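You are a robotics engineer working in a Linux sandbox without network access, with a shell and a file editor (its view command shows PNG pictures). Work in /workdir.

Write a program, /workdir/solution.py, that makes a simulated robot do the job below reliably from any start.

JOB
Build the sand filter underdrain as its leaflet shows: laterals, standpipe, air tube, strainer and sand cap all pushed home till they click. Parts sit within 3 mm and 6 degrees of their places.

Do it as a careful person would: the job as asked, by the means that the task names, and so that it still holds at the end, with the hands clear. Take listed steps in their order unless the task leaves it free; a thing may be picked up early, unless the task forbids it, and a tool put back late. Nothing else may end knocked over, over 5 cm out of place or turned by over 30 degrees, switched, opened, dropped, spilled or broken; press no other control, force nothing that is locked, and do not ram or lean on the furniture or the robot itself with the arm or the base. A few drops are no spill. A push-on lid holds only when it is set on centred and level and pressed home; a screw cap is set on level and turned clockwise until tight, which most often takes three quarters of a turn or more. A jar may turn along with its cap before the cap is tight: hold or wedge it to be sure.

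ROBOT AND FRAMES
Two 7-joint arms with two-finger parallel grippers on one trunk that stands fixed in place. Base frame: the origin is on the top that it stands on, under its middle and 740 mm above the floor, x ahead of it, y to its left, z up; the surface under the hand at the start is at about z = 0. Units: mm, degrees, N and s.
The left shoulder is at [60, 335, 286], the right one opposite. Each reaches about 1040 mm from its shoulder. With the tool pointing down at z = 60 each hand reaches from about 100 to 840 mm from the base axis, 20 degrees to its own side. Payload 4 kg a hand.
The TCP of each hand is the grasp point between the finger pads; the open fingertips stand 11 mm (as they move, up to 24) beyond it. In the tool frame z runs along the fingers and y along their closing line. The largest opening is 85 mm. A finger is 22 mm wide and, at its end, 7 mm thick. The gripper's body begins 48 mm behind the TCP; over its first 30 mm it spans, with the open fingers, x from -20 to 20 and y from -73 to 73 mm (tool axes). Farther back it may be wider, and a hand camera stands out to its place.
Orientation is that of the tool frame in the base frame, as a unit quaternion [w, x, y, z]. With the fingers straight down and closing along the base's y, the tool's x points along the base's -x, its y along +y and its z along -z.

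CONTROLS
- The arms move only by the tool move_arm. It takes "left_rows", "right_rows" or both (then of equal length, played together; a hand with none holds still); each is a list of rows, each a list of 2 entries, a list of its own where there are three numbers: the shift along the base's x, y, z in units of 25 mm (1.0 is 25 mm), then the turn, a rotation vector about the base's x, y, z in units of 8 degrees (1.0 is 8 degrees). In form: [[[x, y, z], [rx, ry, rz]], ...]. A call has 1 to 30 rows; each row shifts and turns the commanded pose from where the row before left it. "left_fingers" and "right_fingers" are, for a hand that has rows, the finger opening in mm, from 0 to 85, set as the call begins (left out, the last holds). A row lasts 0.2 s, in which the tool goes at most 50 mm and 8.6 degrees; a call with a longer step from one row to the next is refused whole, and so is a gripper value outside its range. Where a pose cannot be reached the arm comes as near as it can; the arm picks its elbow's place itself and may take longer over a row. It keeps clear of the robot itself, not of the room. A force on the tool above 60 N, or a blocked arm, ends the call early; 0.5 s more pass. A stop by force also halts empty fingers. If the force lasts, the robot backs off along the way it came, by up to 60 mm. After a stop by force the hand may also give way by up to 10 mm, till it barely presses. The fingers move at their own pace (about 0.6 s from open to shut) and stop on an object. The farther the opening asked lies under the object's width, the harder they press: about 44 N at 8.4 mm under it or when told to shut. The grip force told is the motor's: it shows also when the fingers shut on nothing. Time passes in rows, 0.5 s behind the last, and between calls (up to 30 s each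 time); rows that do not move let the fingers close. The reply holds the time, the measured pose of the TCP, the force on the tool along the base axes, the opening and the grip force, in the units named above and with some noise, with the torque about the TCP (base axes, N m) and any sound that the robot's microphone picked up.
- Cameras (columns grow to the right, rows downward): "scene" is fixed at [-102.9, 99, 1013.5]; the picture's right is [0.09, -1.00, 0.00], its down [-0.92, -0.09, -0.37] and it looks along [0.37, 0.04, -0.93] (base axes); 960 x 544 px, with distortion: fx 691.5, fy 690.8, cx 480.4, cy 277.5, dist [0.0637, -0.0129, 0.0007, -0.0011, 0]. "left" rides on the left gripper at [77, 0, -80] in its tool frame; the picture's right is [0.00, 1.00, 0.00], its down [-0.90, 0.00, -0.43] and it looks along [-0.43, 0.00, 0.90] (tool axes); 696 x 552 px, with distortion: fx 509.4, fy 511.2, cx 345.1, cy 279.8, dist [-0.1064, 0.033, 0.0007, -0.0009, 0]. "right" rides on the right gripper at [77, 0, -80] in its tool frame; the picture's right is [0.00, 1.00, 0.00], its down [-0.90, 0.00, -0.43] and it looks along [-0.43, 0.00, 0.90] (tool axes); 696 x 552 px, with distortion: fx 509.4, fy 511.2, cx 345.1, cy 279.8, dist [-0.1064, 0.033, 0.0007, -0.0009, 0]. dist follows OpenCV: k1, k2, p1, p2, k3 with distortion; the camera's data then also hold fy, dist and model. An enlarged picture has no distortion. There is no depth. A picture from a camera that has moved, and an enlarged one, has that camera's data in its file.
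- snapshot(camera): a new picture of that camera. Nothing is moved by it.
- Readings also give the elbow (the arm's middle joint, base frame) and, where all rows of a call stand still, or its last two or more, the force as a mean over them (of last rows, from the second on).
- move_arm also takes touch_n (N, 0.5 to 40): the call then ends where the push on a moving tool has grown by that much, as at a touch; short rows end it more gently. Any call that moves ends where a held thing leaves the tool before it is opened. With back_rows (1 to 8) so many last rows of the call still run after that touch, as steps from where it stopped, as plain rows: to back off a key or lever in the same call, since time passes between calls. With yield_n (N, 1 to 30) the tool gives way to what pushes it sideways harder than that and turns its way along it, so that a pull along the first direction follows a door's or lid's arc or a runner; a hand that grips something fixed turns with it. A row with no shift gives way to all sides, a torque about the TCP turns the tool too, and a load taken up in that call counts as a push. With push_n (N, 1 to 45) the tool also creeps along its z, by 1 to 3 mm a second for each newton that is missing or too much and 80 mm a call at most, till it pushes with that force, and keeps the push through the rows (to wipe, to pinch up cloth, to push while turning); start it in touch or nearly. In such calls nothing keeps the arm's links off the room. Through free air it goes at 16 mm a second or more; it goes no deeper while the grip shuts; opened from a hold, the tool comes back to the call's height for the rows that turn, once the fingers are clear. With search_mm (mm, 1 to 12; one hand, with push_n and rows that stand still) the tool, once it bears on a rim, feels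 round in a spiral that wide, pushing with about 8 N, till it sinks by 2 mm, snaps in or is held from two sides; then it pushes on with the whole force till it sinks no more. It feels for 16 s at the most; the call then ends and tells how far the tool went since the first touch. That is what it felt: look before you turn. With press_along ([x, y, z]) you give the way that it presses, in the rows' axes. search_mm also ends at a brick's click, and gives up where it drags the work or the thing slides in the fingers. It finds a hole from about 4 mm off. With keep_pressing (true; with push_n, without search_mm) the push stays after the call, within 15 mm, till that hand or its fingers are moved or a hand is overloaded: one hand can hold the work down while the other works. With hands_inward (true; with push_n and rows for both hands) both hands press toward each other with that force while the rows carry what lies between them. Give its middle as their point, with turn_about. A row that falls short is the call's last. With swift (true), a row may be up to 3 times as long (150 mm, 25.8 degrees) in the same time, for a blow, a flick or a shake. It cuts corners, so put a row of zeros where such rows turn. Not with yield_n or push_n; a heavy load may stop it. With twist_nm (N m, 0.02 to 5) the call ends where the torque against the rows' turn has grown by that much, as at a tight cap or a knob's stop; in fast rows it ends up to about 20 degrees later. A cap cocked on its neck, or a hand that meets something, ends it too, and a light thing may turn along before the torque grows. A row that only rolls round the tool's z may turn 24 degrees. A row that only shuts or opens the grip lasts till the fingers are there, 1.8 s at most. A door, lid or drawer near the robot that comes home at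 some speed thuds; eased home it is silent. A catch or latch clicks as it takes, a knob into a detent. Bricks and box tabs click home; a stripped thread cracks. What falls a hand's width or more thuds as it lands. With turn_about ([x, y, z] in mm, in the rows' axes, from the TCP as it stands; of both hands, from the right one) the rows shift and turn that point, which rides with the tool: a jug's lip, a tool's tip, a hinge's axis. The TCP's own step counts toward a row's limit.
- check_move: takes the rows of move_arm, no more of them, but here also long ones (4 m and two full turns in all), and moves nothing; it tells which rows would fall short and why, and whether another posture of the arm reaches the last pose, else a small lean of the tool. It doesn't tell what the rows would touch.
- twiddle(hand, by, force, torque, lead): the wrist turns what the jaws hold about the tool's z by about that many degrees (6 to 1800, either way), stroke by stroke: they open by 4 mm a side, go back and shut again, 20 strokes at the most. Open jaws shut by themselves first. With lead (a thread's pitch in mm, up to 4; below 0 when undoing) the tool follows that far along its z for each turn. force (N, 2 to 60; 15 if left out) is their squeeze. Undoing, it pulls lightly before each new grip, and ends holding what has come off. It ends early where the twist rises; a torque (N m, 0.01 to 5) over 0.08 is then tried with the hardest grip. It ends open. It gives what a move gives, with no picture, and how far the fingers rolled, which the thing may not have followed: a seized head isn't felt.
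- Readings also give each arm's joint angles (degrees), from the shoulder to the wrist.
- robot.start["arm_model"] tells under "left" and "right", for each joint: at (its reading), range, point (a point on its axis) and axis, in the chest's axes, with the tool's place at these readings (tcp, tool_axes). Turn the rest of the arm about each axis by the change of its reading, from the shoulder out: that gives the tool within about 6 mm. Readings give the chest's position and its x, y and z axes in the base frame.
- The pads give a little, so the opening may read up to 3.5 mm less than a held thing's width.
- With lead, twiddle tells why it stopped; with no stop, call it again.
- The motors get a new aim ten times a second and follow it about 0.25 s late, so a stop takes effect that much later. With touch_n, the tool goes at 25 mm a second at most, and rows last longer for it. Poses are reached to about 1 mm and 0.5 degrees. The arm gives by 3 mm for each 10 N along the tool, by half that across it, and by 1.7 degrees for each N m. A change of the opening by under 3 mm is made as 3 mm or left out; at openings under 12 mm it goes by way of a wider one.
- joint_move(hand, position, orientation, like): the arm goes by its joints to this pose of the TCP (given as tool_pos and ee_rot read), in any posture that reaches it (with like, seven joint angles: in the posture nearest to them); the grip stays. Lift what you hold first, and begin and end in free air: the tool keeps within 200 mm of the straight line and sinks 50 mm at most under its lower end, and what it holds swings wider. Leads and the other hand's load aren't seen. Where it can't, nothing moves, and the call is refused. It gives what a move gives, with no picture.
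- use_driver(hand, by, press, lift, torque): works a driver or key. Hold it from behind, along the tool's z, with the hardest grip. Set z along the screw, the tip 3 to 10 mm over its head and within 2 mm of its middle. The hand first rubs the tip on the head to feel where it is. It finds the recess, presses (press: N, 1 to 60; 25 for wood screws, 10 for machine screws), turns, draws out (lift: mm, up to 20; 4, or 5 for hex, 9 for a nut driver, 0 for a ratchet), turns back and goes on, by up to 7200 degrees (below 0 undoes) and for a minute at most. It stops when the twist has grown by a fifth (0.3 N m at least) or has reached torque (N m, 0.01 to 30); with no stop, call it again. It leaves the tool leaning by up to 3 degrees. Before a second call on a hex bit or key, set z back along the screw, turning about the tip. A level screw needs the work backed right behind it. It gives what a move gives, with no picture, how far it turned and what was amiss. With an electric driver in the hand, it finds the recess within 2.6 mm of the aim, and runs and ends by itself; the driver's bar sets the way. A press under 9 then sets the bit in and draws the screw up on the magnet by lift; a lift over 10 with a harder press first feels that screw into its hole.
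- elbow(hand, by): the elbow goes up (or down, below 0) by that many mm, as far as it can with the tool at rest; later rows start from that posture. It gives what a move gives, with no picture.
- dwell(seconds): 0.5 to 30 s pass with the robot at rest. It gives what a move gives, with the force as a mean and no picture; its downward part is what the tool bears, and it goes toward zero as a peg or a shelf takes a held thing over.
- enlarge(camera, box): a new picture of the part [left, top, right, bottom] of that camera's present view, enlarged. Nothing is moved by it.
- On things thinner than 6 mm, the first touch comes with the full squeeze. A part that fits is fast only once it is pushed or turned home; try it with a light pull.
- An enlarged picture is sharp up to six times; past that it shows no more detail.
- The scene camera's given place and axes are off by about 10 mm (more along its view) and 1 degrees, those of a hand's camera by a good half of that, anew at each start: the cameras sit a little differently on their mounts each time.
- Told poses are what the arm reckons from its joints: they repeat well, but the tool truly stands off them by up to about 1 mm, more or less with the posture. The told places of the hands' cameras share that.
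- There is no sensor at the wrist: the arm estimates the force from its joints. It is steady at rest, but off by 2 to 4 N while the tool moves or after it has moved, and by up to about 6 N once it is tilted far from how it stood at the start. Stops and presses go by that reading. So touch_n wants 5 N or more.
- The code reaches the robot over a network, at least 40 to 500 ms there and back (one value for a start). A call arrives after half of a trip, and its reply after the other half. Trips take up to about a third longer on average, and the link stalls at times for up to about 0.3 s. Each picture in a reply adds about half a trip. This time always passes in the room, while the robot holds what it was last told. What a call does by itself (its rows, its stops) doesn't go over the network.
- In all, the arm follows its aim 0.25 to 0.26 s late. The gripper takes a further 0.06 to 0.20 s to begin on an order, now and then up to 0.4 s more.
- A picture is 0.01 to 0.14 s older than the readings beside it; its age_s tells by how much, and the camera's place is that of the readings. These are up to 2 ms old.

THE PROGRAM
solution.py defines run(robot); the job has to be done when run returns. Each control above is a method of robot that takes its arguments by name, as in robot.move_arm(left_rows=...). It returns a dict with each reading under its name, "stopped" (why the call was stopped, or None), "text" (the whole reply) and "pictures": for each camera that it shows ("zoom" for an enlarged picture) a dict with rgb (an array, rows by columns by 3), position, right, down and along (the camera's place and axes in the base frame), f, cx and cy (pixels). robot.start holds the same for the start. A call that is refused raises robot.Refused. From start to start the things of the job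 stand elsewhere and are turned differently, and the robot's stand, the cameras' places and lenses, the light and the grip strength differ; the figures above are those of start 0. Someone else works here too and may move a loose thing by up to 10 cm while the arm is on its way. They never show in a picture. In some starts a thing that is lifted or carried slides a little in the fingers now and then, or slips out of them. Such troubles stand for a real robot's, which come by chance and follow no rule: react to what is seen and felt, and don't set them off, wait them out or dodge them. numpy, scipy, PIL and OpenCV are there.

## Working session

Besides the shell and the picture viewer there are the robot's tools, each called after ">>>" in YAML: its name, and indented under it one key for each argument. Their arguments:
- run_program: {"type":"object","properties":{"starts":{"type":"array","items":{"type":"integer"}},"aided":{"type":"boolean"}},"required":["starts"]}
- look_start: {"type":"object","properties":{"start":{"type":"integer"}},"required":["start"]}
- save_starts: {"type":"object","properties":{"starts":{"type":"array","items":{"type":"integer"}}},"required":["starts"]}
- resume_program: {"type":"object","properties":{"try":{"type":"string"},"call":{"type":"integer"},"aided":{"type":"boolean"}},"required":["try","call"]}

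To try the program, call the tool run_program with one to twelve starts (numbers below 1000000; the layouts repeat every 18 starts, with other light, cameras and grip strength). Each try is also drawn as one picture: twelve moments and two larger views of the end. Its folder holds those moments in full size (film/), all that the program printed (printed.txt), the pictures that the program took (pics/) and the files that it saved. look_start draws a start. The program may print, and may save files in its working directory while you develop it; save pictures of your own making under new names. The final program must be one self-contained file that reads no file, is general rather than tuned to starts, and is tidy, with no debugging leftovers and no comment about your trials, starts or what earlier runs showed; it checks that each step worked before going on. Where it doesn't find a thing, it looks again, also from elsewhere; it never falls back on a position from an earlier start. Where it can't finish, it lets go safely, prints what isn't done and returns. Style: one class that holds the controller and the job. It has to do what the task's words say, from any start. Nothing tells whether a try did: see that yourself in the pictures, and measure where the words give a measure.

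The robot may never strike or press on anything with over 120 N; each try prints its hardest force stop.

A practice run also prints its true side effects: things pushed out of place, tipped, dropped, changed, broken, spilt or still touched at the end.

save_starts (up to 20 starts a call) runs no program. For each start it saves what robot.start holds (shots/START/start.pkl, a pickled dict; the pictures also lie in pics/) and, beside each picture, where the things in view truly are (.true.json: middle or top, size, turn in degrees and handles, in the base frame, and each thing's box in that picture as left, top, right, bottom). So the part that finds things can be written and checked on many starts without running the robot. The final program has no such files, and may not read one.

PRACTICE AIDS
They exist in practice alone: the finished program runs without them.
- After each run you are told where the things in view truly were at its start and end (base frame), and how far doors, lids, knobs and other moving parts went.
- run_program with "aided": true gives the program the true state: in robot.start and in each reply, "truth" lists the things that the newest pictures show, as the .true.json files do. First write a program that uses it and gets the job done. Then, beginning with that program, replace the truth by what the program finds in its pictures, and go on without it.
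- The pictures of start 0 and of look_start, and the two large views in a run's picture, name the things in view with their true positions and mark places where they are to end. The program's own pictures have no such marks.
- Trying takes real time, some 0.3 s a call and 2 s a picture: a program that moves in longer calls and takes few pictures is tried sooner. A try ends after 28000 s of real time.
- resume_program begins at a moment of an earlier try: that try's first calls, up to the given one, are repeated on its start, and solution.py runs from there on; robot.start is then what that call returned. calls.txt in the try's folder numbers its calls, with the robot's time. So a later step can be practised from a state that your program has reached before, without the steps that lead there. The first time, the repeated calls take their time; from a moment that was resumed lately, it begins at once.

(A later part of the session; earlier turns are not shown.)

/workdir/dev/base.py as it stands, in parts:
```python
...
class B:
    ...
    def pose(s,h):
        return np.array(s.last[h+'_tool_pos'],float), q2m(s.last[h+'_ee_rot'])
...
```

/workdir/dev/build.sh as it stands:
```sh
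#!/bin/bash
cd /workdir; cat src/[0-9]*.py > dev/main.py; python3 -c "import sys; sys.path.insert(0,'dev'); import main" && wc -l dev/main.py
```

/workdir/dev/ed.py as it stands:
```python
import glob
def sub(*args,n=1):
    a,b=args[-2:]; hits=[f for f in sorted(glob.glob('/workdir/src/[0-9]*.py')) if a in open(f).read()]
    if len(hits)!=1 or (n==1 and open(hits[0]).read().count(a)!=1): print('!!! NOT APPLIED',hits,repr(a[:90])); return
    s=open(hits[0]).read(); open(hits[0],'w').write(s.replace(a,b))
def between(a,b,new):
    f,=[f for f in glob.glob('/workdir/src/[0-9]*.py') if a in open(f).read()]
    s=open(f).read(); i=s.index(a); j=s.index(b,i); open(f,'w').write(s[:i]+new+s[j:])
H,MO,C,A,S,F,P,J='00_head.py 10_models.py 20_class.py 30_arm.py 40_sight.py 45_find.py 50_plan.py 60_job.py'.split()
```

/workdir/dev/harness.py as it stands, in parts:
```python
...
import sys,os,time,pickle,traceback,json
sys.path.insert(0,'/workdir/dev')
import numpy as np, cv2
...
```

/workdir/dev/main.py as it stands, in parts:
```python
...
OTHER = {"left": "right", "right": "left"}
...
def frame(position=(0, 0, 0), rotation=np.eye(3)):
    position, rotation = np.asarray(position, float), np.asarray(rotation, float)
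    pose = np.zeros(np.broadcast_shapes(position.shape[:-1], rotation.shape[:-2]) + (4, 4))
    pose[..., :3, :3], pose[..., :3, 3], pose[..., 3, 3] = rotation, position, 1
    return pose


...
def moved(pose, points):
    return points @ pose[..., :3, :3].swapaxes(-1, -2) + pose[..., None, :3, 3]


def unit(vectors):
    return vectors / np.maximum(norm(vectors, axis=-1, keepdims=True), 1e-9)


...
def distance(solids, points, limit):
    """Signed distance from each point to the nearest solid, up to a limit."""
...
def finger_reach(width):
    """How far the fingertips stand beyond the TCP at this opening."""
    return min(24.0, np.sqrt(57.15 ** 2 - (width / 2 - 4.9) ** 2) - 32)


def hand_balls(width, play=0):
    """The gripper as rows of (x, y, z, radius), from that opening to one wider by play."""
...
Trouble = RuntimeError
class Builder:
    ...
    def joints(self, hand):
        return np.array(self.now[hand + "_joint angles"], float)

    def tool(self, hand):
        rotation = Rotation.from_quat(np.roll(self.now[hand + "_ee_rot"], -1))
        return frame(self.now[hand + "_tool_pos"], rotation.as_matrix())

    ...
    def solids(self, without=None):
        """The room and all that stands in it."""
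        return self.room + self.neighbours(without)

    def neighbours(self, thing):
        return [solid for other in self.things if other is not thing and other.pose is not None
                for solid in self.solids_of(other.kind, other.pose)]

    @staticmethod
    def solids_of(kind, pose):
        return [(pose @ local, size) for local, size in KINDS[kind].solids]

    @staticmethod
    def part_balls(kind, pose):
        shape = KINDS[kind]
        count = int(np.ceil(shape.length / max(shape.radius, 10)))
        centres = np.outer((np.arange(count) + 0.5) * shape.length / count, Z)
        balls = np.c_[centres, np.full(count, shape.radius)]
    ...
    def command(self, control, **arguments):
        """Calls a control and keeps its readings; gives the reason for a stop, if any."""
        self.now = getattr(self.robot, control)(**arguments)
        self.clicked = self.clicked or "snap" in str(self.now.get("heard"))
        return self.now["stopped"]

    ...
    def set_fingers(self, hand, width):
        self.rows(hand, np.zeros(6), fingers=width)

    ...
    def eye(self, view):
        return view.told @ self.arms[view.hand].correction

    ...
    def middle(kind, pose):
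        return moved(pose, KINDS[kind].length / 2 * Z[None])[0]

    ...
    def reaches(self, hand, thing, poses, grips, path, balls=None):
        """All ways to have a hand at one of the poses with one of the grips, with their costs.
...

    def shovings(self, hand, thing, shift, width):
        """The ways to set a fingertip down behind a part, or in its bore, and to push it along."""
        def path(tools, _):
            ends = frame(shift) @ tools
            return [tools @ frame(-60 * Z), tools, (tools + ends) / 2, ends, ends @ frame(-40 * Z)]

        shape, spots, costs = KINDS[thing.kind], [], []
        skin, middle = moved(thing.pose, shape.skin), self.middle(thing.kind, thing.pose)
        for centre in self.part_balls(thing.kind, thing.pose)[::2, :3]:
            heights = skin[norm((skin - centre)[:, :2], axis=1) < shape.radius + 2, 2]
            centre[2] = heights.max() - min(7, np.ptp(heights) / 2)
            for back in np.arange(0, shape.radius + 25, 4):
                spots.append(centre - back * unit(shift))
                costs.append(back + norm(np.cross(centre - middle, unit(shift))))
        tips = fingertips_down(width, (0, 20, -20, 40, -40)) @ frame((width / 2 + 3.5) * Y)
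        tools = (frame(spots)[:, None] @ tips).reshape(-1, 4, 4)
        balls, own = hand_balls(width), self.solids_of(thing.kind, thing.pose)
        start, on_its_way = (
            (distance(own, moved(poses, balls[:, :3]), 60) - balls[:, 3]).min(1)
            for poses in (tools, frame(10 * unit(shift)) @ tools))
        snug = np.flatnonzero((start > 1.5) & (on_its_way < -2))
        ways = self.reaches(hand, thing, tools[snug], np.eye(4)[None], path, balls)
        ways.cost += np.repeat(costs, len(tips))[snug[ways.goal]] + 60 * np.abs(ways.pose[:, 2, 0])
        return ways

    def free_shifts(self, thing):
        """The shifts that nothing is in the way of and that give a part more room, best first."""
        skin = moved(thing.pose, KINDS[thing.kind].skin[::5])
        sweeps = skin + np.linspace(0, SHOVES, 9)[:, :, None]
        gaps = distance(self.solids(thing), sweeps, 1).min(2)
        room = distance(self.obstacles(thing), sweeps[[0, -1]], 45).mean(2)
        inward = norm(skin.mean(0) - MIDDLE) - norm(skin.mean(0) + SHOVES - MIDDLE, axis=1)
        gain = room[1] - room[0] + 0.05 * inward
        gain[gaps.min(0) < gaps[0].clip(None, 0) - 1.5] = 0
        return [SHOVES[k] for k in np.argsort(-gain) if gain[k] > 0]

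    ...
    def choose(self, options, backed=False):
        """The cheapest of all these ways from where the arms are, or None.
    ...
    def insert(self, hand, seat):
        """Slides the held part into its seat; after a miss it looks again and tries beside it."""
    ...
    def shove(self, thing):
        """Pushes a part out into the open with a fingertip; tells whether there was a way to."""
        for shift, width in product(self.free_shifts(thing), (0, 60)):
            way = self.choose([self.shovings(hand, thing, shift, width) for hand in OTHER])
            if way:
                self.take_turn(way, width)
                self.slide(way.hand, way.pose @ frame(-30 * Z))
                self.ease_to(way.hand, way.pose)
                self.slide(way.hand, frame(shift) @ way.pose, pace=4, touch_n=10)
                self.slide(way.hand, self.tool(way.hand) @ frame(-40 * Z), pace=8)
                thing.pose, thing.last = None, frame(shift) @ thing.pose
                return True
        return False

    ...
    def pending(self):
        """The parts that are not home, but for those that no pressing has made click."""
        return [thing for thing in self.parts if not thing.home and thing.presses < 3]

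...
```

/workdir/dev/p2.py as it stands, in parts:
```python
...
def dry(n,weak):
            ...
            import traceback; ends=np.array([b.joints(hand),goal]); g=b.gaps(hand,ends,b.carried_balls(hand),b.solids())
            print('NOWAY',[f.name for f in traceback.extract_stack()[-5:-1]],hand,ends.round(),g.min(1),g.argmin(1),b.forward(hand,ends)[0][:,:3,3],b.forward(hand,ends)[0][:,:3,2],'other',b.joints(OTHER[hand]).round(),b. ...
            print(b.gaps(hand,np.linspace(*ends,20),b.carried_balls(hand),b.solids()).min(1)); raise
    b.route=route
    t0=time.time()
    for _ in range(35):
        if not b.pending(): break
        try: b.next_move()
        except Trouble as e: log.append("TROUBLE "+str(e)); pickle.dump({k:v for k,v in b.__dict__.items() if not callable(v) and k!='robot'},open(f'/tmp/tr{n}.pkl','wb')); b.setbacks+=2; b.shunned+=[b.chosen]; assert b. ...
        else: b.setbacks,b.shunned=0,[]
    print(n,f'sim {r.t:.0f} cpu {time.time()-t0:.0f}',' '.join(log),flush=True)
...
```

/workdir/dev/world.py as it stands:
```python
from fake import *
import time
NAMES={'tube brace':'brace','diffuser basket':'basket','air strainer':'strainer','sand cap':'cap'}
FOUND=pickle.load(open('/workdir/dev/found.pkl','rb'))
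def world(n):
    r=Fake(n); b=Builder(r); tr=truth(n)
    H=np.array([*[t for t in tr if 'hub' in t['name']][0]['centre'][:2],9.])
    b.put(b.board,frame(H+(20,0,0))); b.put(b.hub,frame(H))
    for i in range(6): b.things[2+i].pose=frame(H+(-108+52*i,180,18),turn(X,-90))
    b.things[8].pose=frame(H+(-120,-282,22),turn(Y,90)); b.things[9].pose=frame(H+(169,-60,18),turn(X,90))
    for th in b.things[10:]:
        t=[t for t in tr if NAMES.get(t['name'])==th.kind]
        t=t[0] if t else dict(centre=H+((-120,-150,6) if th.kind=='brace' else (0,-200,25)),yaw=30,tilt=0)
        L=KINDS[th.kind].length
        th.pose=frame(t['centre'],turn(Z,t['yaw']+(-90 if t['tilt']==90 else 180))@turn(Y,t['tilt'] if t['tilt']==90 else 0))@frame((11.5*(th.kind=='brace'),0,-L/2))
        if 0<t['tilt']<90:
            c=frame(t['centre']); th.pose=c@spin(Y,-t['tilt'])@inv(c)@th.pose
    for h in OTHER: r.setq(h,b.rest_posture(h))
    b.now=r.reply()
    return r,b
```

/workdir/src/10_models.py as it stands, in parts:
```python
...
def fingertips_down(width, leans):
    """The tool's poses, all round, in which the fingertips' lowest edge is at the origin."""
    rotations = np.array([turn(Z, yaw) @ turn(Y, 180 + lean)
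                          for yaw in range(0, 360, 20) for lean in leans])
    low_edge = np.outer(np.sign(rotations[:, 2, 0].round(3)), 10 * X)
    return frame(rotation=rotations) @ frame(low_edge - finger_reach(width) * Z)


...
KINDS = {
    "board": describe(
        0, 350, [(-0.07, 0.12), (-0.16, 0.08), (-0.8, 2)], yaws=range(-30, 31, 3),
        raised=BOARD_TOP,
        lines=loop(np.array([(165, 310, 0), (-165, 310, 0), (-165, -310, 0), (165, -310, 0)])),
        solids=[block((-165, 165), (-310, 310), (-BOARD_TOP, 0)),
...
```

```bash
cd /workdir/dev; cat > /tmp/e4.py <<'E'
import sys; sys.path.insert(0,'/workdir/dev')
from ed import *
between('    def shovings(self','    def free_shifts(self','''    def hand_gaps(self, tools, width, solids):
        """For each pose of the tool, the free space between the gripper and the solids."""
        balls = hand_balls(width)
        return (distance(solids, moved(tools, balls[:, :3]), balls[:, 3] + 9) - balls[:, 3]).min(1)

    def footholds(self, thing, width):
        """Poses of the tool, drawn by lot, with a fingertip close beside a part or in its bore."""
        shape = KINDS[thing.kind]
        skin, spots = moved(thing.pose, shape.skin), self.part_balls(thing.kind, thing.pose)[:, :3]
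        for spot in spots:
            heights = skin[norm((skin - spot)[:, :2], axis=1) < shape.radius + 2, 2]
            spot[2] = heights.max() - min(7, np.ptp(heights) / 2)
        spots = self.random.choice(spots, 20000)
        spots[:, :2] += self.random.uniform(-1, 1, (len(spots), 2)) * (shape.radius + 18)
        tips = fingertips_down(width, (0, 20, -20, 40, -40)) @ frame((width / 2 + 3.5) * Y)
        tools = frame(spots) @ self.random.choice(tips, len(spots))
        gaps = self.hand_gaps(tools, width, self.solids_of(thing.kind, thing.pose))
        tools = tools[(gaps > 1.5) & (gaps < 5)]
        return tools[self.hand_gaps(tools, width, self.solids(thing)) > 0.5][:1500]

    def shovings(self, hand, thing, tools, width, shift):
        """The ways to push a part along from those footholds that lie behind it."""
        def path(tools, _):
            ends = frame(shift) @ tools
            return [tools @ frame(-60 * Z), tools, (tools + ends) / 2, ends, ends @ frame(-40 * Z)]

        own = self.solids_of(thing.kind, thing.pose)
        tools = tools[self.hand_gaps(frame(9 * unit(shift)) @ tools, width, own) < -2]
        ways = self.reaches(hand, thing, tools, np.eye(4)[None], path, hand_balls(width))
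        tips = ways.pose[:, :3] @ (0, -width / 2, finger_reach(width), 1)
        aside = np.cross(tips - self.middle(thing.kind, thing.pose), unit(shift))[:, 2]
        ways.cost += 4 * np.abs(aside) + 60 * np.abs(ways.pose[:, 2, 0])
        return ways

''')
sub('''        for shift, width in product(self.free_shifts(thing), (0, 60)):
            way = self.choose([self.shovings(hand, thing, shift, width) for hand in OTHER])
''','''        footholds = [(self.footholds(thing, width), width) for width in (0, 60)]
        for shift, (tools, width) in product(self.free_shifts(thing), footholds):
            way = self.choose([self.shovings(hand, thing, tools, width, shift) for hand in OTHER])
''')
sub('''    def hand_gaps(self, tools, width, solids):''','''    @staticmethod
    def hand_gaps(tools, width, solids):''')
E
python3 /tmp/e4.py; bash build.sh; export OMP_NUM_THREADS=1 OPENBLAS_NUM_THREADS=1
timeout 560 python3 mc.py 5 10 27 40 62 66 72 92 98 > /tmp/mc_a.txt 2>&1 & timeout 560 python3 mc.py 122 134 179 219 84 121 210 257 > /tmp/mc_b.txt 2>&1; wait; cat /tmp/mc_a.txt /tmp/mc_b.txt | cut -c1-250;  python3 t10.py p 0 90 > /tmp/t10.txt; cut -c1-4 /tmp/t10.txt | sort | uniq -c; grep -E "FAIL|WRONG" /tmp/t10.txt
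```

```text
1826 dev/main.py
OK   5 L12 k9 basket flat [ 46 -79  25] [0. 0. 1.] 6s DRAG baske [ 35 -61] r-0.0 w0 baske:r90@47>fit
FAIL 10 L13 k11 cap flat [ 74 -19   9] [0. 0. 1.] 9s DRAG cap [-6 24] r-0.6 w60 !cap cannot be reached
OK   27 L0 k8 brace flat [-63   3   6] [0. 0. 1.] 4s DRAG brace [-70   0] r0.6 w0 brace:r50@27>fit
OK   40 L10 k8 brace flat [ 16 117   6] [0. 0. 1.] 5s DRAG brace [45  0] r-0.0 w0 brace:l50@27>fit
OK   62 L8 k7 air tube flat [-203 -108   -4] [-0.4  0.9  0. ] 4s DRAG air t [12 43] l-0.6 w0 air t:r15@150>P air t:l45@99>fit
OK   66 L16 k11 cap flat [-81   9   9] [ 0. -0. -1.] 9s DRAG cap [-68 -18] r-0.3 w0 cap:l-45@-7>P cap:l55@24>fit
FAIL 72 L17 k10 strainer flat [57 -5  8] [-0.4 -0.9  0. ] 5s !strainer cannot be reached
OK   92 L8 k7 air tube flat [-200  -91   -4] [0.3 1.  0. ] 7s DRAG air t [ 18 -18] r0.6 w0 DRAG air t [  0 -25] r-0.3 w0 air t:l-15@82>P air t:r45@99>fit
OK   98 L6 k11 cap flat [ -31 -153   20] [-0.2  1.   0. ] 9s DRAG cap [-39  22] l-0.0 w0 cap:l-15@5>P cap:l55@24>fit
OK   122 L15 k9 basket flat [41 77 25] [0. 0. 1.] 6s DRAG baske [35 61] r-0.0 w0 baske:r90@47>fit
FAIL 134 L14 k11 cap flat [-45  50   9] [0. 0. 1.] 4s !cap cannot be reached
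OK   179 L17 k11 cap flat [111 -26  20] [ 1.  -0.3  0. ] 8s DRAG cap [32 32] r-0.0 w0 cap:l-0@9>P cap:l55@24>fit
OK   219 L2 k8 brace flat [-32 121   6] [0. 0. 1.] 12s DRAG brace [-39  22] r-0.0 w0 brace:r90@25>P brace:r50@27>fit
OK   84 L11 k8 brace flat [ 45 -60   6] [0. 0. 1.] 48s baske:r90@47>P baske:r90@47>P DRAG brace [  6 -24] r-0.3 w0 brace:l90@27T>P brace:r50@27>fit
OK   121 L4 k7 air tube flat [ 36 -36   5] [-0.8 -0.6  0. ] 33s baske:r50@44>P baske:r50@44>P DRAG air t [ 22 -12] r-0.3 w0 air t:r-0@70>P air t:l45@99>fit
OK   210 L4 k8 brace flat [93 73  6] [0. 0. 1.] 37s strai:r90@36>P strai:r90@36>P DRAG brace [-49  49] r-0.3 w60 brace:r90@25>P brace:l50@27>fit
OK   257 L13 k8 brace flat [  8 181   6] [0. 0. 1.] 32s strai:r90@36>P strai:r90@36>P DRAG brace [-61 -35] r-0.0 w0 brace:l50@27>fit
      2 FAIL
     88 ok  
FAIL 035_start3/dbg/0246.pkl air tube -25 0 err 27.3 tilt -0.1 n15 [] 0.0s 
FAIL 034_start319/dbg/0584.pkl lateral -22 16 err 22.8 tilt -16.0 n36 [0.84, 0.82, 0.68, 0.67, 0.66, 0.64] 0.9s 
```

```bash
cd /workdir/dev; export OMP_NUM_THREADS=1 OPENBLAS_NUM_THREADS=1; sed -i 's/b.shunned+=\[b.chosen\]/b.shunned+=[b.chosen] if b.chosen else []/' p2.py; python3 p2.py 0 0 1 2 3 4 5 6 7 8 > /tmp/d_a.txt 2>&1 & python3 p2.py 0 9 10 11 12 13 14 15 16 17 > /tmp/d_b.txt 2>&1; wait; cat /tmp/d_a.txt /tmp/d_b.txt | cut -c1-420
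```

```text
0 sim 747 cpu 44 brace:r50/23>P[-100 -170] strai:r45/-19>P[ 80 130] cap:r70/-3>P[-80 130] later:l45/100>90(65) later:l45/138>30(54) later:l45/132>270(54) later:l35/153>210(51) later:l35/164>330(48) later:l-0/235>150(46) stand:r35/92(50) air t:r35/161(40) brace:r50/103(52) baske:r90/60(99) strai:r90/51(99) cap:r90/55(99)
1 sim 800 cpu 64 brace:r90/30>P[  80 -170] baske:r50/-55>P[-100 -170] strai:r45/-10>P[ 80 130] cap:r70/-5>P[-80 130] later:l45/108>90(60) later:l55/201>210(55) later:l35/130>30(50) later:l45/159>270(56) later:l35/172>330(41) later:r-15/205>150(49)WEAK p:r55>150(50) stand:r35/104(52) air t:r35/155(42) brace:r50/115(55) baske:r50/58(52) strai:r90/48(99) cap:r90/55(99)
2 sim 802 cpu 41 baske:r50/-5>P[  80 -130] later:l45/133>30(57) later:r-15/223>150(52)WEAK p:r10>150(47) later:l45/145>90(54) later:l45/151>270(54) later:l25/170>330(43) later:l35/149>210(51) stand:r35/97(50) air t:r35/186(37) brace:l90/37>P[-100 -170] brace:l50/90(54) baske:l50/61(60) strai:r35/170(48) cap:r70/71(88)
3 sim 751 cpu 28 strai:r15/16>P[  80 -203] later:l45/109>90(60) later:l55/198>210(55) later:l35/130>30(50) later:l35/163>270(46) later:l35/173>330(41) later:r-15/205>150(49)WEAK p:r55>150(50) stand:r35/104(52) air t:r35/154(42) brace:l50/135(54) baske:r50/54(52) strai:l45/132(53) cap:l70/69(99)
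4 sim 883 cpu 54 brace:r75/29>P[-100 -170] baske:r90/-30>P[  80 -190] strai:r-0/39>P[-93 130] cap:r45/43>P[ 80 130] later:l45/120>30(55) later:l45/151>90(58) later:l45/153>270(56) later:l35/167>330(44) later:l25/164>210(51) later:r-15/218>150(49)WEAK p:l45>150(57) stand:r35/94(54) air t:r35/172(39) brace:r50/102(54) baske:r50/61(51) strai:r45/103(51) cap:r90/55(99)
5 sim 822 cpu 42 baske:r50/-31>P[  80 -190] strai:r-0/25>P[ 93 130] cap:l70/-17>P[ -80 -150] later:l25/145>30(53) later:r-15/223>150(52)WEAK p:r10>150(47) later:l45/145>90(54) later:l45/150>270(54) later:l35/159>330(44) later:l35/149>210(51) stand:r35/97(50) air t:r35/186(37) brace:l50/110(61) baske:r50/61(53) strai:r45/88(52) cap:r70/76(87)
6 sim 869 cpu 38 brace:l50/14>P[-100 -170] later:l45/123>90(60) later:r-15/205>150(49)WEAK p:r55>150(50) later:l35/115>30(50) later:l35/143>210(51) later:l45/151>270(56) later:l35/163>330(41) stand:r35/94(52) air t:r35/154(42) brace:l50/98(54) baske:l-30/15>P[-125 -170] baske:r50/91(52) strai:l45/90(53) cap:r70/69(87)
7 sim 891 cpu 58 baske:r50/-39>P[  80 -190] strai:r-15/47>P[147 -21] cap:r70/9>P[ 80 130] later:l45/120>30(55) later:l45/152>90(58) later:l45/153>270(56) later:l35/167>330(44) later:l25/164>210(51) later:r-15/218>150(49)WEAK p:l45>150(57) stand:r35/94(54) air t:r35/172(39) brace:l90/56>P[-100 -170] brace:l50/95(51) baske:r50/64(51) strai:r45/107(51) cap:r90/55(99)
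8 sim 848 cpu 40 brace:l50/36>P[  80 -170] strai:r45/32>P[ 80 130] cap:r70/11>P[-80 130] later:l45/119>30(55) later:l45/152>90(58) later:l45/155>270(55) later:l35/160>330(44) later:r-15/210>150(49)WEAK p:l45>150(57) later:l-0/231>210(91)WEAK p:l10>210(42) stand:r35/94(54) air t:r35/172(39) brace:r50/103(56) baske:r50/52(51) strai:r90/48(99) cap:r90/58(99)
9 sim 910 cpu 72 brace:l50/27>P[-100 -190] baske:l50/-29>P[  80 -190] strai:r30/46>P[-93 130] cap:r70/12>P[ 80 130] later:l45/119>30(55) later:l45/151>90(58) later:l45/153>270(56) later:l35/167>330(44) later:l25/164>210(51) later:r-15/218>150(49)WEAK p:l45>150(57) stand:r35/94(54) air t:r35/172(39) brace:l50/99(58) baske:r70/65(89) strai:r45/103(51) cap:r90/55(99)
10 sim 821 cpu 46 brace:r50/32>P[-80 130] baske:r50/-59>P[-100 -170] later:l45/100>90(65) later:l45/138>30(54) later:l45/132>270(54) later:l35/154>210(51) later:l35/150>330(48) later:l-0/235>150(46) stand:r35/92(50) air t:r35/159(40) brace:r50/89(56) baske:r50/54(53) strai:r-30/39>P[  13 -250] strai:l45/96(55) cap:r70/67(85)
11 sim 796 cpu 55 baske:r50/-40>P[  80 -190] cap:r70/5>P[-80 130] later:l45/109>90(60) later:l55/197>210(55) later:l35/130>30(50) later:l45/160>270(56) later:l35/172>330(41) later:r-15/205>150(49)WEAK p:r55>150(50) stand:r35/104(52) air t:r35/154(43) brace:r50/93(60) baske:l50/62(60) strai:l-0/31>P[ -11 -256] strai:l45/79(56) cap:r90/65(99)
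12 sim 874 cpu 54 brace:r50/20>P[  80 -170] baske:r50/6>P[ 80 130] strai:r45/37>P[ -80 -190] later:l25/132>30(51) later:l55/179>270(56) later:l35/186>330(44) later:l25/179>210(51) later:r-15/207>90(59)WEAK p:l45>90(64) later:r-15/218>150(49)WEAK p:l45>150(57) stand:r35/94(54) air t:r35/172(39) brace:r50/101(54) baske:r90/50(99) strai:r55/74(55) cap:r70/77(86)
13 sim 880 cpu 48 baske:r90/-34>P[  80 -190] strai:r15/25>P[-93 130] later:l45/120>30(55) later:l45/151>90(58) later:l45/153>270(56) later:l35/167>330(44) later:l25/164>210(51) later:r-15/218>150(49)WEAK p:l45>150(57) stand:r35/94(54) air t:r35/172(39) brace:l75/49>P[-100 -150] brace:r50/97(54) baske:r50/62(51) strai:r45/103(51) cap:r70/74(89)
14 sim 899 cpu 45 brace:l90/35>P[-100 -170] strai:r45/8>P[ 80 130] cap:r70/-28>P[  80 -150] later:l45/119>30(55) later:l45/151>90(58) later:l45/152>270(55) later:l35/159>330(44) later:l25/164>210(51) later:r-15/218>150(49)WEAK p:l45>150(57) stand:r35/94(54) air t:r35/172(39) brace:r50/92(54) baske:r-15/43>P[ -78 -158] baske:l50/133(55) strai:r90/56(99) cap:r70/65(86)
15 sim 760 cpu 28 brace:r75/49>P[-80 130] later:l45/109>90(60) later:l55/198>210(55) later:l35/130>30(50) later:l45/159>270(56) later:l35/172>330(41) later:r-15/205>150(49)WEAK p:r55>150(50) stand:r35/104(52) air t:l10/228(30) brace:r50/87(60) baske:l50/61(60) strai:l45/98(53) cap:l70/69(99)
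16 sim 972 cpu 59 brace:l50/21>P[ 100 -170] baske:l50/-0>P[ 80 130] cap:r70/11>P[-80 130] later:l25/130>30(51) later:l55/179>270(56) later:l35/186>330(44) later:l25/179>210(51) later:r-15/207>90(59)WEAK p:l45>90(64) later:r-15/218>150(49)WEAK p:l45>150(57) stand:r35/94(54) air t:r35/172(39) brace:l50/87(51) baske:r50/54(51) strai:l-15/26>P[ -11 -256] strai:l45/88(51) cap:r70/67(86)
17 sim 754 cpu 25 brace:r60/46>P[-80 130] later:l45/108>90(60) later:l55/198>210(55) later:l35/130>30(50) later:l45/159>270(56) later:l35/172>330(41) later:r-15/205>150(49)WEAK p:r55>150(50) stand:r35/104(52) air t:r35/155(42) brace:r50/88(60) baske:l50/63(60) strai:l35/149(46) cap:l55/71(60)
```

```bash
cd /workdir; cat > dev/stress.py <<'X'
import sys,os
sys.path.insert(0,'/workdir/dev')
import main as M, harness, numpy as np
M.print=lambda *a:None
CHANCE={'lateral':0.35,'standpipe':0.6,'air tube':0.7,'brace':0.7,'basket':0.6,'strainer':0.7,'cap':0.7}
def setup(b):
    g=np.random.default_rng(int(abs(np.sum(b.now['pictures']['scene']['position']))*1000)); done=set(); st=b.stride; tr=b.travel; plan={}
    def travel(hand,goal):
        th=b.arms[hand].load; plan.clear()
        if th is not None and id(th) not in done and th.kind==b.pending()[0].kind:
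            done.add(id(th))
            if g.random()<CHANCE[th.kind]: plan.update(goal=goal,at=g.random()*np.abs(goal-b.joints(hand)).max())
        return tr(hand,goal)
    def stride(hand,posture,*a):
        if plan and np.abs(plan['goal']-posture).max()<=plan['at']:
            plan.clear(); q=b.joints(hand); st(hand,q+(posture-q)*g.uniform(0.1,1)); th=b.arms[hand].load; w=M.KINDS[th.kind].width
            b.log('INJECT drop',th.kind,b.tool(hand)[:3,3]); b.set_fingers(hand,w+25); b.command('dwell',seconds=1); b.set_fingers(hand,w-10)
            raise M.Trouble('injected')
        return st(hand,posture,*a)
    b.travel,b.stride=travel,stride
def run(robot):
    harness.go(robot,M,setup=setup)
X
cp dev/stress.py solution.py
```

```text
(no output)
```

>>> run_program:
  starts: [500,502,503,507,511,516]
  aided: true

```text
start 500: the program ran to its end; ended at 1937 s after 1365 calls; force stops 0; side effects: none; picture: runs/037_start500/film.png
truly, at the start (base frame, mm): tube brace middle [399.0, 2.0, 15.0], turned 179.0 degrees; diffuser basket middle [67.0, 101.0, 25.0], turned -81.0 degrees; slotted lateral middle [162.0, 352.0, 27.0], turned 0.0 degrees; slotted lateral middle [214.0, 352.0, 27.0], turned 0.0 degrees; slotted lateral middle [266.0, 352.0, 27.0], turned 0.0 degrees; slotted lateral middle [318.0, 352.0, 27.0], turned 0.0 degrees; slotted lateral middle [370.0, 352.0, 27.0], turned 0.0 degrees; slotted lateral middle [422.0, 352.0, 27.0], turned 0.0 degrees; grey standpipe middle [270.0, -172.0, 31.0], turned -90.0 degrees; air tube middle [439.0, -66.0, 27.0], turned 180.0 degrees; air strainer middle [162.0, 183.0, 17.0], turned 106.0 degrees; sand cap middle [286.0, 14.0, 18.0], turned 8.0 degrees; underdrain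 leaflet middle [569.0, 10.0, 133.0], turned -90.0 degrees; underdrain hub middle [270.0, 110.0, 44.0], turned -90.0 degrees; underdrain board middle [290.0, 110.0, 14.0], turned -90.0 degrees; orange swim shorts middle [310.0, 623.0, 9.0], its own corners (two of the hem, then the upper outer ends) [[372.0, 441.0, 4.0], [386.0, 461.0, 13.0], [464.0, 575.0, 2.0], [464.0, 564.0, 14.0]], the middle of its top edge [468.0, 754.0, 17.0], 33% lying open
truly, at the end (base frame, mm): tube brace middle [260.0, 109.0, 215.0], turned -88.0 degrees; diffuser basket middle [273.0, 110.0, 246.0], turned 104.0 degrees; slotted lateral middle [352.0, 157.0, 39.0], turned 121.0 degrees; slotted lateral middle [192.0, 155.0, 39.0], turned 61.0 degrees; slotted lateral middle [353.0, 64.0, 39.0], turned 61.0 degrees; slotted lateral middle [271.0, 202.0, 39.0], turned 1.0 degrees; slotted lateral middle [274.0, 17.0, 39.0], turned -179.0 degrees; slotted lateral middle [193.0, 62.0, 39.0], turned 121.0 degrees; grey standpipe middle [273.0, 109.0, 175.0], turned 35.0 degrees; air tube middle [237.0, 109.0, 171.0], turned 59.0 degrees; air strainer middle [237.0, 109.0, 290.0], turned -135.0 degrees; sand cap middle [273.0, 109.0, 289.0], turned 6.0 degrees; kit box leaflet middle [454.0, -410.0, 121.0], turned -90.0 degrees; orange swim shorts middle [310.0, 623.0, 9.0], its own corners (two of the hem, then the upper outer ends) [[372.0, 441.0, 4.0], [386.0, 461.0, 13.0], [464.0, 575.0, 2.0], [464.0, 564.0, 14.0]], the middle of its top edge [468.0, 754.0, 17.0], 33% lying open; vacuum head leaflet middle [569.0, 440.0, 133.0], turned -90.0 degrees; teal swim shirt middle [254.0, -369.0, 11.0], its own corners (two of the hem, then the upper outer ends) [[230.0, -249.0, 13.0], [296.0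, -251.0, 9.0], [324.0, -338.0, 9.0], [182.0, -336.0, 11.0]], the middle of its top edge [252.0, -244.0, 8.0], 27% lying open
truly, parts that move: kitchen scale tare button slides from 0 (shut) to 2 (open) mm: -0 at the start, -0 to -0 on the way, -0 at the end
END t 1937.1

start 502: the program ran to its end; ended at 2533 s after 1634 calls; force stops 0; side effects: none; picture: runs/037_start502/film.png
truly, at the start (base frame, mm): tube brace middle [133.0, 86.0, 15.0], turned 106.0 degrees; diffuser basket middle [404.0, 219.0, 34.0], turned 24.0 degrees; slotted lateral middle [162.0, 352.0, 27.0], turned 0.0 degrees; slotted lateral middle [214.0, 352.0, 27.0], turned 0.0 degrees; slotted lateral middle [266.0, 352.0, 27.0], turned 0.0 degrees; slotted lateral middle [318.0, 352.0, 27.0], turned 0.0 degrees; slotted lateral middle [370.0, 352.0, 27.0], turned 0.0 degrees; slotted lateral middle [422.0, 352.0, 27.0], turned 0.0 degrees; grey standpipe middle [270.0, -172.0, 31.0], turned -90.0 degrees; air tube middle [439.0, -66.0, 27.0], turned 180.0 degrees; air strainer middle [221.0, -46.0, 17.0], turned 164.0 degrees; sand cap middle [320.0, 20.0, 18.0], turned 55.0 degrees; vacuum head leaflet middle [569.0, 440.0, 133.0], turned -90.0 degrees; underdrain hub middle [270.0, 110.0, 44.0], turned -90.0 degrees; underdrain leaflet middle [569.0, 10.0, 133.0], turned -90.0 degrees; underdrain board middle [290.0, 110.0, 14.0], turned -90.0 degrees
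truly, at the end (base frame, mm): tube brace middle [259.0, 112.0, 215.0], turned 86.0 degrees; diffuser basket middle [271.0, 111.0, 246.0], turned -134.0 degrees; slotted lateral middle [277.0, 204.0, 39.0], turned -3.0 degrees; slotted lateral middle [349.0, 61.0, 39.0], turned -124.0 degrees; slotted lateral middle [355.0, 153.0, 39.0], turned -63.0 degrees; slotted lateral middle [266.0, 19.0, 39.0], turned 177.0 degrees; slotted lateral middle [195.0, 162.0, 39.0], turned 57.0 degrees; slotted lateral middle [189.0, 70.0, 39.0], turned -64.0 degrees; grey standpipe middle [272.0, 111.0, 175.0], turned 31.0 degrees; air tube middle [236.0, 114.0, 171.0], turned -48.0 degrees; air strainer middle [236.0, 114.0, 290.0], turned 9.0 degrees; sand cap middle [272.0, 111.0, 289.0], turned 15.0 degrees; kit box leaflet middle [454.0, -410.0, 121.0], turned -90.0 degrees; orange swim shorts middle [310.0, 623.0, 9.0], its own corners (two of the hem, then the upper outer ends) [[372.0, 441.0, 4.0], [386.0, 461.0, 13.0], [465.0, 575.0, 2.0], [464.0, 565.0, 14.0]], the middle of its top edge [468.0, 754.0, 17.0], 33% lying open; vacuum head leaflet middle [569.0, 440.0, 133.0], turned -90.0 degrees; teal swim shirt middle [254.0, -369.0, 11.0], its own corners (two of the hem, then the upper outer ends) [[230.0, -249.0, 13.0], [296.0, -251.0, 9.0], [324.0, -338.0, 9.0], [182.0, -336.0, 11.0]], the middle of its top edge [252.0, -244.0, 8.0], 27% lying open
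END t 2533.3

start 503: the program ran to its end; ended at 2090 s after 1449 calls; force stops 0; side effects: none; picture: runs/037_start503/film.png
truly, at the start (base frame, mm): tube brace middle [187.0, -3.0, 15.0], turned 109.0 degrees; diffuser basket middle [410.0, -121.0, 34.0], turned -94.0 degrees; slotted lateral middle [212.0, 302.0, 27.0], turned 0.0 degrees; slotted lateral middle [264.0, 302.0, 27.0], turned 0.0 degrees; slotted lateral middle [316.0, 302.0, 27.0], turned 0.0 degrees; slotted lateral middle [368.0, 302.0, 27.0], turned 0.0 degrees; slotted lateral middle [420.0, 302.0, 27.0], turned 0.0 degrees; slotted lateral middle [472.0, 302.0, 27.0], turned 0.0 degrees; grey standpipe middle [320.0, -222.0, 31.0], turned -90.0 degrees; air tube middle [489.0, -116.0, 27.0], turned 180.0 degrees; air strainer middle [255.0, -103.0, 17.0], turned -11.0 degrees; sand cap middle [167.0, -88.0, 16.0], turned -137.0 degrees; vacuum head leaflet middle [619.0, 390.0, 133.0], turned -90.0 degrees; underdrain hub middle [320.0, 60.0, 44.0], turned -90.0 degrees; underdrain board middle [340.0, 60.0, 14.0], turned -90.0 degrees; orange swim shorts middle [360.0, 573.0, 9.0], its own corners (two of the hem, then the upper outer ends) [[422.0, 391.0, 4.0], [436.0, 411.0, 13.0], [514.0, 525.0, 2.0], [514.0, 514.0, 14.0]], the middle of its top edge [518.0, 704.0, 17.0], 33% lying open
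truly, at the end (base frame, mm): tube brace middle [310.0, 61.0, 215.0], turned -91.0 degrees; diffuser basket middle [321.0, 60.0, 246.0], turned 9.0 degrees; slotted lateral middle [242.0, 14.0, 39.0], turned -60.0 degrees; slotted lateral middle [401.0, 108.0, 39.0], turned 120.0 degrees; slotted lateral middle [321.0, 154.0, 39.0], turned 0.0 degrees; slotted lateral middle [322.0, -31.0, 39.0], turned -180.0 degrees; slotted lateral middle [402.0, 15.0, 39.0], turned -120.0 degrees; slotted lateral middle [241.0, 107.0, 39.0], turned 60.0 degrees; grey standpipe middle [321.0, 61.0, 175.0], turned 34.0 degrees; air tube middle [285.0, 61.0, 171.0], turned -136.0 degrees; air strainer middle [285.0, 61.0, 290.0], turned 168.0 degrees; sand cap middle [321.0, 61.0, 289.0], turned -80.0 degrees; kit box leaflet middle [504.0, -460.0, 121.0], turned -90.0 degrees; orange swim shorts middle [360.0, 573.0, 9.0], its own corners (two of the hem, then the upper outer ends) [[422.0, 391.0, 4.0], [436.0, 411.0, 13.0], [514.0, 525.0, 2.0], [514.0, 514.0, 14.0]], the middle of its top edge [518.0, 704.0, 17.0], 33% lying open; teal swim shirt middle [304.0, -419.0, 11.0], its own corners (two of the hem, then the upper outer ends) [[280.0, -299.0, 13.0], [346.0, -301.0, 9.0], [374.0, -388.0, 9.0], [232.0, -386.0, 11.0]], the middle of its top edge [302.0, -294.0, 8.0], 27% lying open; silver electrode plate middle [165.0, -585.0, 71.0], turned -90.0 degrees
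END t 2089.7

start 507: the program ran to its end; ended at 1913 s after 1166 calls; force stops 0; side effects: none; picture: runs/037_start507/film.png
truly, at the start (base frame, mm): tube brace middle [414.0, -52.0, 15.0], turned -17.0 degrees; diffuser basket middle [257.0, -147.0, 34.0], turned 69.0 degrees; slotted lateral middle [212.0, 302.0, 27.0], turned 0.0 degrees; slotted lateral middle [264.0, 302.0, 27.0], turned 0.0 degrees; slotted lateral middle [316.0, 302.0, 27.0], turned 0.0 degrees; slotted lateral middle [368.0, 302.0, 27.0], turned 0.0 degrees; slotted lateral middle [420.0, 302.0, 27.0], turned 0.0 degrees; slotted lateral middle [472.0, 302.0, 27.0], turned 0.0 degrees; grey standpipe middle [320.0, -222.0, 31.0], turned -90.0 degrees; air tube middle [489.0, -116.0, 27.0], turned 180.0 degrees; air strainer middle [184.0, 95.0, 17.0], turned -140.0 degrees; sand cap middle [232.0, -64.0, 18.0], turned 40.0 degrees; vacuum head leaflet middle [619.0, 390.0, 133.0], turned -90.0 degrees; orange swim shorts middle [360.0, 573.0, 9.0], its own corners (two of the hem, then the upper outer ends) [[422.0, 391.0, 4.0], [436.0, 411.0, 13.0], [514.0, 525.0, 2.0], [514.0, 514.0, 14.0]], the middle of its top edge [518.0, 704.0, 17.0], 33% lying open; underdrain hub middle [320.0, 60.0, 44.0], turned -90.0 degrees; underdrain leaflet middle [619.0, -40.0, 133.0], turned -90.0 degrees
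truly, at the end (base frame, mm): tube brace middle [397.0, -113.0, 15.0], turned -30.0 degrees; diffuser basket middle [258.0, -141.0, 34.0], turned 69.0 degrees; slotted lateral middle [328.0, 159.0, 39.0], turned 176.0 degrees; slotted lateral middle [405.0, 107.0, 39.0], turned 116.0 degrees; slotted lateral middle [245.0, 118.0, 39.0], turned -124.0 degrees; slotted lateral middle [239.0, 26.0, 39.0], turned -64.0 degrees; slotted lateral middle [315.0, -26.0, 39.0], turned -4.0 degrees; slotted lateral middle [398.0, 15.0, 39.0], turned 56.0 degrees; grey standpipe middle [322.0, 67.0, 175.0], turned 30.0 degrees; air tube middle [519.0, 75.0, 4.0], turned 0.0 degrees; air strainer middle [241.0, 192.0, 17.0], turned -91.0 degrees; sand cap middle [233.0, -58.0, 18.0], turned 40.0 degrees; kit box leaflet middle [504.0, -460.0, 121.0], turned -90.0 degrees; orange swim shorts middle [360.0, 573.0, 9.0], its own corners (two of the hem, then the upper outer ends) [[422.0, 391.0, 4.0], [436.0, 411.0, 13.0], [514.0, 525.0, 2.0], [514.0, 514.0, 14.0]], the middle of its top edge [518.0, 704.0, 17.0], 33% lying open; teal swim shirt middle [304.0, -419.0, 11.0], its own corners (two of the hem, then the upper outer ends) [[280.0, -299.0, 13.0], [346.0, -301.0, 9.0], [374.0, -388.0, 9.0], [232.0, -386.0, 11.0]], the middle of its top edge [302.0, -294.0, 8.0], 27% lying open; silver electrode plate middle [165.0, -585.0, 71.0], turned -90.0 degrees
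END t 1912.5

start 511: the program ran to its end; ended at 2026 s after 1261 calls; force stops 0; side effects: none; picture: runs/037_start511/film.png
truly, at the start (base frame, mm): tube brace middle [207.0, -7.0, 15.0], turned -159.0 degrees; diffuser basket middle [156.0, 115.0, 34.0], turned -153.0 degrees; slotted lateral middle [162.0, 352.0, 27.0], turned 0.0 degrees; slotted lateral middle [214.0, 352.0, 27.0], turned 0.0 degrees; slotted lateral middle [266.0, 352.0, 27.0], turned 0.0 degrees; slotted lateral middle [318.0, 352.0, 27.0], turned 0.0 degrees; slotted lateral middle [370.0, 352.0, 27.0], turned 0.0 degrees; slotted lateral middle [422.0, 352.0, 27.0], turned 0.0 degrees; grey standpipe middle [270.0, -172.0, 31.0], turned -90.0 degrees; air tube middle [439.0, -66.0, 27.0], turned 180.0 degrees; air strainer middle [356.0, 108.0, 17.0], turned -152.0 degrees; sand cap middle [368.0, 24.0, 18.0], turned -35.0 degrees; vacuum head leaflet middle [569.0, 440.0, 133.0], turned -90.0 degrees; underdrain leaflet middle [569.0, 10.0, 133.0], turned -90.0 degrees; underdrain hub middle [270.0, 110.0, 44.0], turned -90.0 degrees; underdrain board middle [290.0, 110.0, 14.0], turned -90.0 degrees
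truly, at the end (base frame, mm): tube brace middle [259.0, 111.0, 215.0], turned -91.0 degrees; diffuser basket middle [272.0, 111.0, 246.0], turned 117.0 degrees; slotted lateral middle [273.0, 203.0, 39.0], turned -1.0 degrees; slotted lateral middle [192.0, 158.0, 39.0], turned 59.0 degrees; slotted lateral middle [352.0, 156.0, 39.0], turned 119.0 degrees; slotted lateral middle [270.0, 18.0, 39.0], turned 179.0 degrees; slotted lateral middle [350.0, 63.0, 39.0], turned -121.0 degrees; slotted lateral middle [190.0, 66.0, 39.0], turned -61.0 degrees; grey standpipe middle [271.0, 111.0, 175.0], turned 33.0 degrees; air tube middle [235.0, 111.0, 171.0], turned -61.0 degrees; air strainer middle [235.0, 111.0, 290.0], turned 13.0 degrees; sand cap middle [271.0, 111.0, 289.0], turned -48.0 degrees; kit box leaflet middle [454.0, -410.0, 121.0], turned -90.0 degrees; orange swim shorts middle [310.0, 623.0, 9.0], its own corners (two of the hem, then the upper outer ends) [[372.0, 441.0, 4.0], [386.0, 461.0, 13.0], [464.0, 575.0, 2.0], [464.0, 564.0, 14.0]], the middle of its top edge [468.0, 754.0, 17.0], 33% lying open; vacuum head leaflet middle [569.0, 440.0, 133.0], turned -90.0 degrees; teal swim shirt middle [254.0, -369.0, 11.0], its own corners (two of the hem, then the upper outer ends) [[230.0, -249.0, 13.0], [296.0, -251.0, 9.0], [324.0, -338.0, 9.0], [182.0, -336.0, 11.0]], the middle of its top edge [252.0, -244.0, 8.0], 27% lying open
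truly, parts that move: kitchen scale tare button slides from 0 (shut) to 2 (open) mm: -0 at the start, -0 to -0 on the way, -0 at the end
END t 2026.2

start 516: the program ran to its end; ended at 2200 s after 1454 calls; force stops 0; side effects: none; picture: runs/037_start516/film.png
truly, at the start (base frame, mm): tube brace middle [405.0, 184.0, 15.0], turned -29.0 degrees; diffuser basket middle [222.0, 4.0, 34.0], turned 171.0 degrees; slotted lateral middle [162.0, 352.0, 27.0], turned 0.0 degrees; slotted lateral middle [214.0, 352.0, 27.0], turned 0.0 degrees; slotted lateral middle [266.0, 352.0, 27.0], turned 0.0 degrees; slotted lateral middle [318.0, 352.0, 27.0], turned 0.0 degrees; slotted lateral middle [370.0, 352.0, 27.0], turned 0.0 degrees; slotted lateral middle [422.0, 352.0, 27.0], turned 0.0 degrees; grey standpipe middle [270.0, -172.0, 31.0], turned -90.0 degrees; air tube middle [439.0, -66.0, 27.0], turned 180.0 degrees; air strainer middle [245.0, -69.0, 17.0], turned 51.0 degrees; sand cap middle [137.0, -33.0, 18.0], turned -9.0 degrees; underdrain leaflet middle [569.0, 10.0, 133.0], turned -90.0 degrees; vacuum head leaflet middle [569.0, 440.0, 133.0], turned -90.0 degrees; underdrain hub middle [270.0, 110.0, 44.0], turned -90.0 degrees; underdrain board middle [290.0, 110.0, 14.0], turned -90.0 degrees
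truly, at the end (base frame, mm): tube brace middle [259.0, 110.0, 215.0], turned 90.0 degrees; diffuser basket middle [270.0, 110.0, 246.0], turned -27.0 degrees; slotted lateral middle [270.0, 17.0, 39.0], turned 180.0 degrees; slotted lateral middle [350.0, 63.0, 39.0], turned 60.0 degrees; slotted lateral middle [351.0, 155.0, 39.0], turned -60.0 degrees; slotted lateral middle [190.0, 64.0, 39.0], turned 120.0 degrees; slotted lateral middle [271.0, 202.0, 39.0], turned 0.0 degrees; slotted lateral middle [191.0, 157.0, 39.0], turned 60.0 degrees; grey standpipe middle [270.0, 110.0, 175.0], turned 34.0 degrees; air tube middle [234.0, 110.0, 171.0], turned 44.0 degrees; air strainer middle [234.0, 110.0, 290.0], turned 156.0 degrees; sand cap middle [270.0, 110.0, 289.0], turned -65.0 degrees; kit box leaflet middle [454.0, -410.0, 121.0], turned -90.0 degrees; orange swim shorts middle [310.0, 623.0, 9.0], its own corners (two of the hem, then the upper outer ends) [[372.0, 441.0, 4.0], [386.0, 461.0, 13.0], [464.0, 575.0, 2.0], [464.0, 564.0, 14.0]], the middle of its top edge [468.0, 754.0, 17.0], 33% lying open; vacuum head leaflet middle [569.0, 440.0, 133.0], turned -90.0 degrees; teal swim shirt middle [254.0, -369.0, 11.0], its own corners (two of the hem, then the upper outer ends) [[230.0, -249.0, 13.0], [296.0, -251.0, 9.0], [324.0, -338.0, 9.0], [182.0, -336.0, 11.0]], the middle of its top edge [252.0, -244.0, 8.0], 27% lying open
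END t 2199.7
```

```bash
cd /workdir; cp dev/final_v5.py solution.py; for d in runs/037_*; do echo "== $d"; grep -E "INJECT|TROUBLE|BUG|shove|END|HEARD|Traceback" $d/log.txt | grep -v "TROUBLE injected" | cut -c1-150 | awk '{$2=""; print}'; done
```

```text
== runs/037_start500
113  TROUBLE the strainer is not in the fingers
200  INJECT drop lateral [284.7 323.6 101.5]
201  HEARD thud
424  TROUBLE the lateral is not in the fingers
450  INJECT drop lateral [258.9 288.4 90.2]
603  INJECT drop lateral [303.7 285.4 89.5]
796  INJECT drop lateral [394.1 248.5 113.8]
982  INJECT drop air tube [384.1 -33.3 160.1]
1235  INJECT drop strainer [335.7 -47.9 98.3]
1309  INJECT drop cap [346. 233.5 135.1]
1310  HEARD thud
1365  END cpu 123 undone []
== runs/037_start502
71  TROUBLE the right arm was stopped on its way: stopped (right hand): the held thing left the tool; the commanded pose is now the measured o
169  INJECT drop lateral [306.7 341.1 105.9]
214  shove lateral
331  INJECT drop lateral [227. 417.8 129.4]
364  INJECT drop lateral [343.3 271.9 122.5]
389  TROUBLE the left hand was stopped in row 6 (left hand): the force on the tool changed by as much as was asked; the commanded pose now lies
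636  TROUBLE the lateral is not in the fingers
665  INJECT drop lateral [303.6 131.6 151.6]
1084  INJECT drop air tube [178.3 -18.7 184.7]
1085  HEARD thud
1117  TROUBLE the right hand was stopped in row 7 (right hand): the force on the tool changed by as much as was asked; the commanded pose now li
1202  INJECT drop brace [338. 71.3 401.9]
1203  HEARD thud
1213  shove brace
1339  INJECT drop basket [320. 175. 419.6]
1340  HEARD thud
1462  INJECT drop strainer [223.5 -96.9 114.7]
1576  INJECT drop cap [324.9 242.2 343.3]
1577  HEARD thud
1634  END cpu 235 undone []
== runs/037_start503
392  INJECT drop lateral [381.4 -27.3 159. ]
393  HEARD thud
739  INJECT drop air tube [304.1 181. 336.8]
740  HEARD thud
986  TROUBLE the air tube does not go in
1089  INJECT drop brace [218.8 192.4 192.2]
1090  HEARD thud
1193  INJECT drop basket [441.4 -59.4 191. ]
1194  HEARD thud
1324  INJECT drop strainer [263.3 -89.4 107.8]
1394  INJECT drop cap [252.6 -69.3 196.6]
1395  HEARD thud
1449  END cpu 98 undone []
== runs/037_start507
143  INJECT drop lateral [319.4 293.1 88.2]
284  INJECT drop lateral [266.6 260.9 95.5]
376  INJECT drop lateral [331.5 284.1 103.4]
776  INJECT drop lateral [429.7 270.3 91.2]
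840  INJECT drop lateral [496. 227.4 121.5]
1125  INJECT drop air tube [528.4 40.7 244. ]
1126  HEARD thud, thud
1139  shove air tube
1139  TROUBLE the air tube cannot be reached
1144  shove air tube
1144  TROUBLE the air tube cannot be reached
1149  shove air tube
1149  TROUBLE the air tube cannot be reached
1154  shove air tube
1154  TROUBLE the air tube cannot be reached
1159  shove air tube
1159  TROUBLE the air tube cannot be reached
1166  END cpu 145 undone ['air tube', 'brace', 'basket', 'strainer', 'cap']
== runs/037_start511
248  INJECT drop lateral [245.5 286.1 96.1]
249  HEARD thud
779  INJECT drop air tube [185.7 222.7 445.2]
780  HEARD thud, thud
983  INJECT drop basket [287.8 -35.5 288.1]
984  HEARD thud
1071  INJECT drop strainer [304.6 167.9 320.1]
1072  HEARD thud
1205  INJECT drop cap [238.3 229.8 247.2]
1206  HEARD thud
1261  END cpu 137 undone []
== runs/037_start516
343  INJECT drop lateral [232.3 347.2 97.5]
458  TROUBLE the lateral is not where it was
483  INJECT drop lateral [276.9 350.9 81.3]
529  shove lateral
1044  INJECT drop air tube [418.5 -37. 97.2]
1045  HEARD thud
1131  INJECT drop brace [290. 101. 367.9]
1132  HEARD thud
1221  INJECT drop basket [260.8 162.1 373.7]
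1222  HEARD thud
1390  INJECT drop cap [153.4 -22. 208.6]
1391  HEARD thud
1454  END cpu 176 undone []
```

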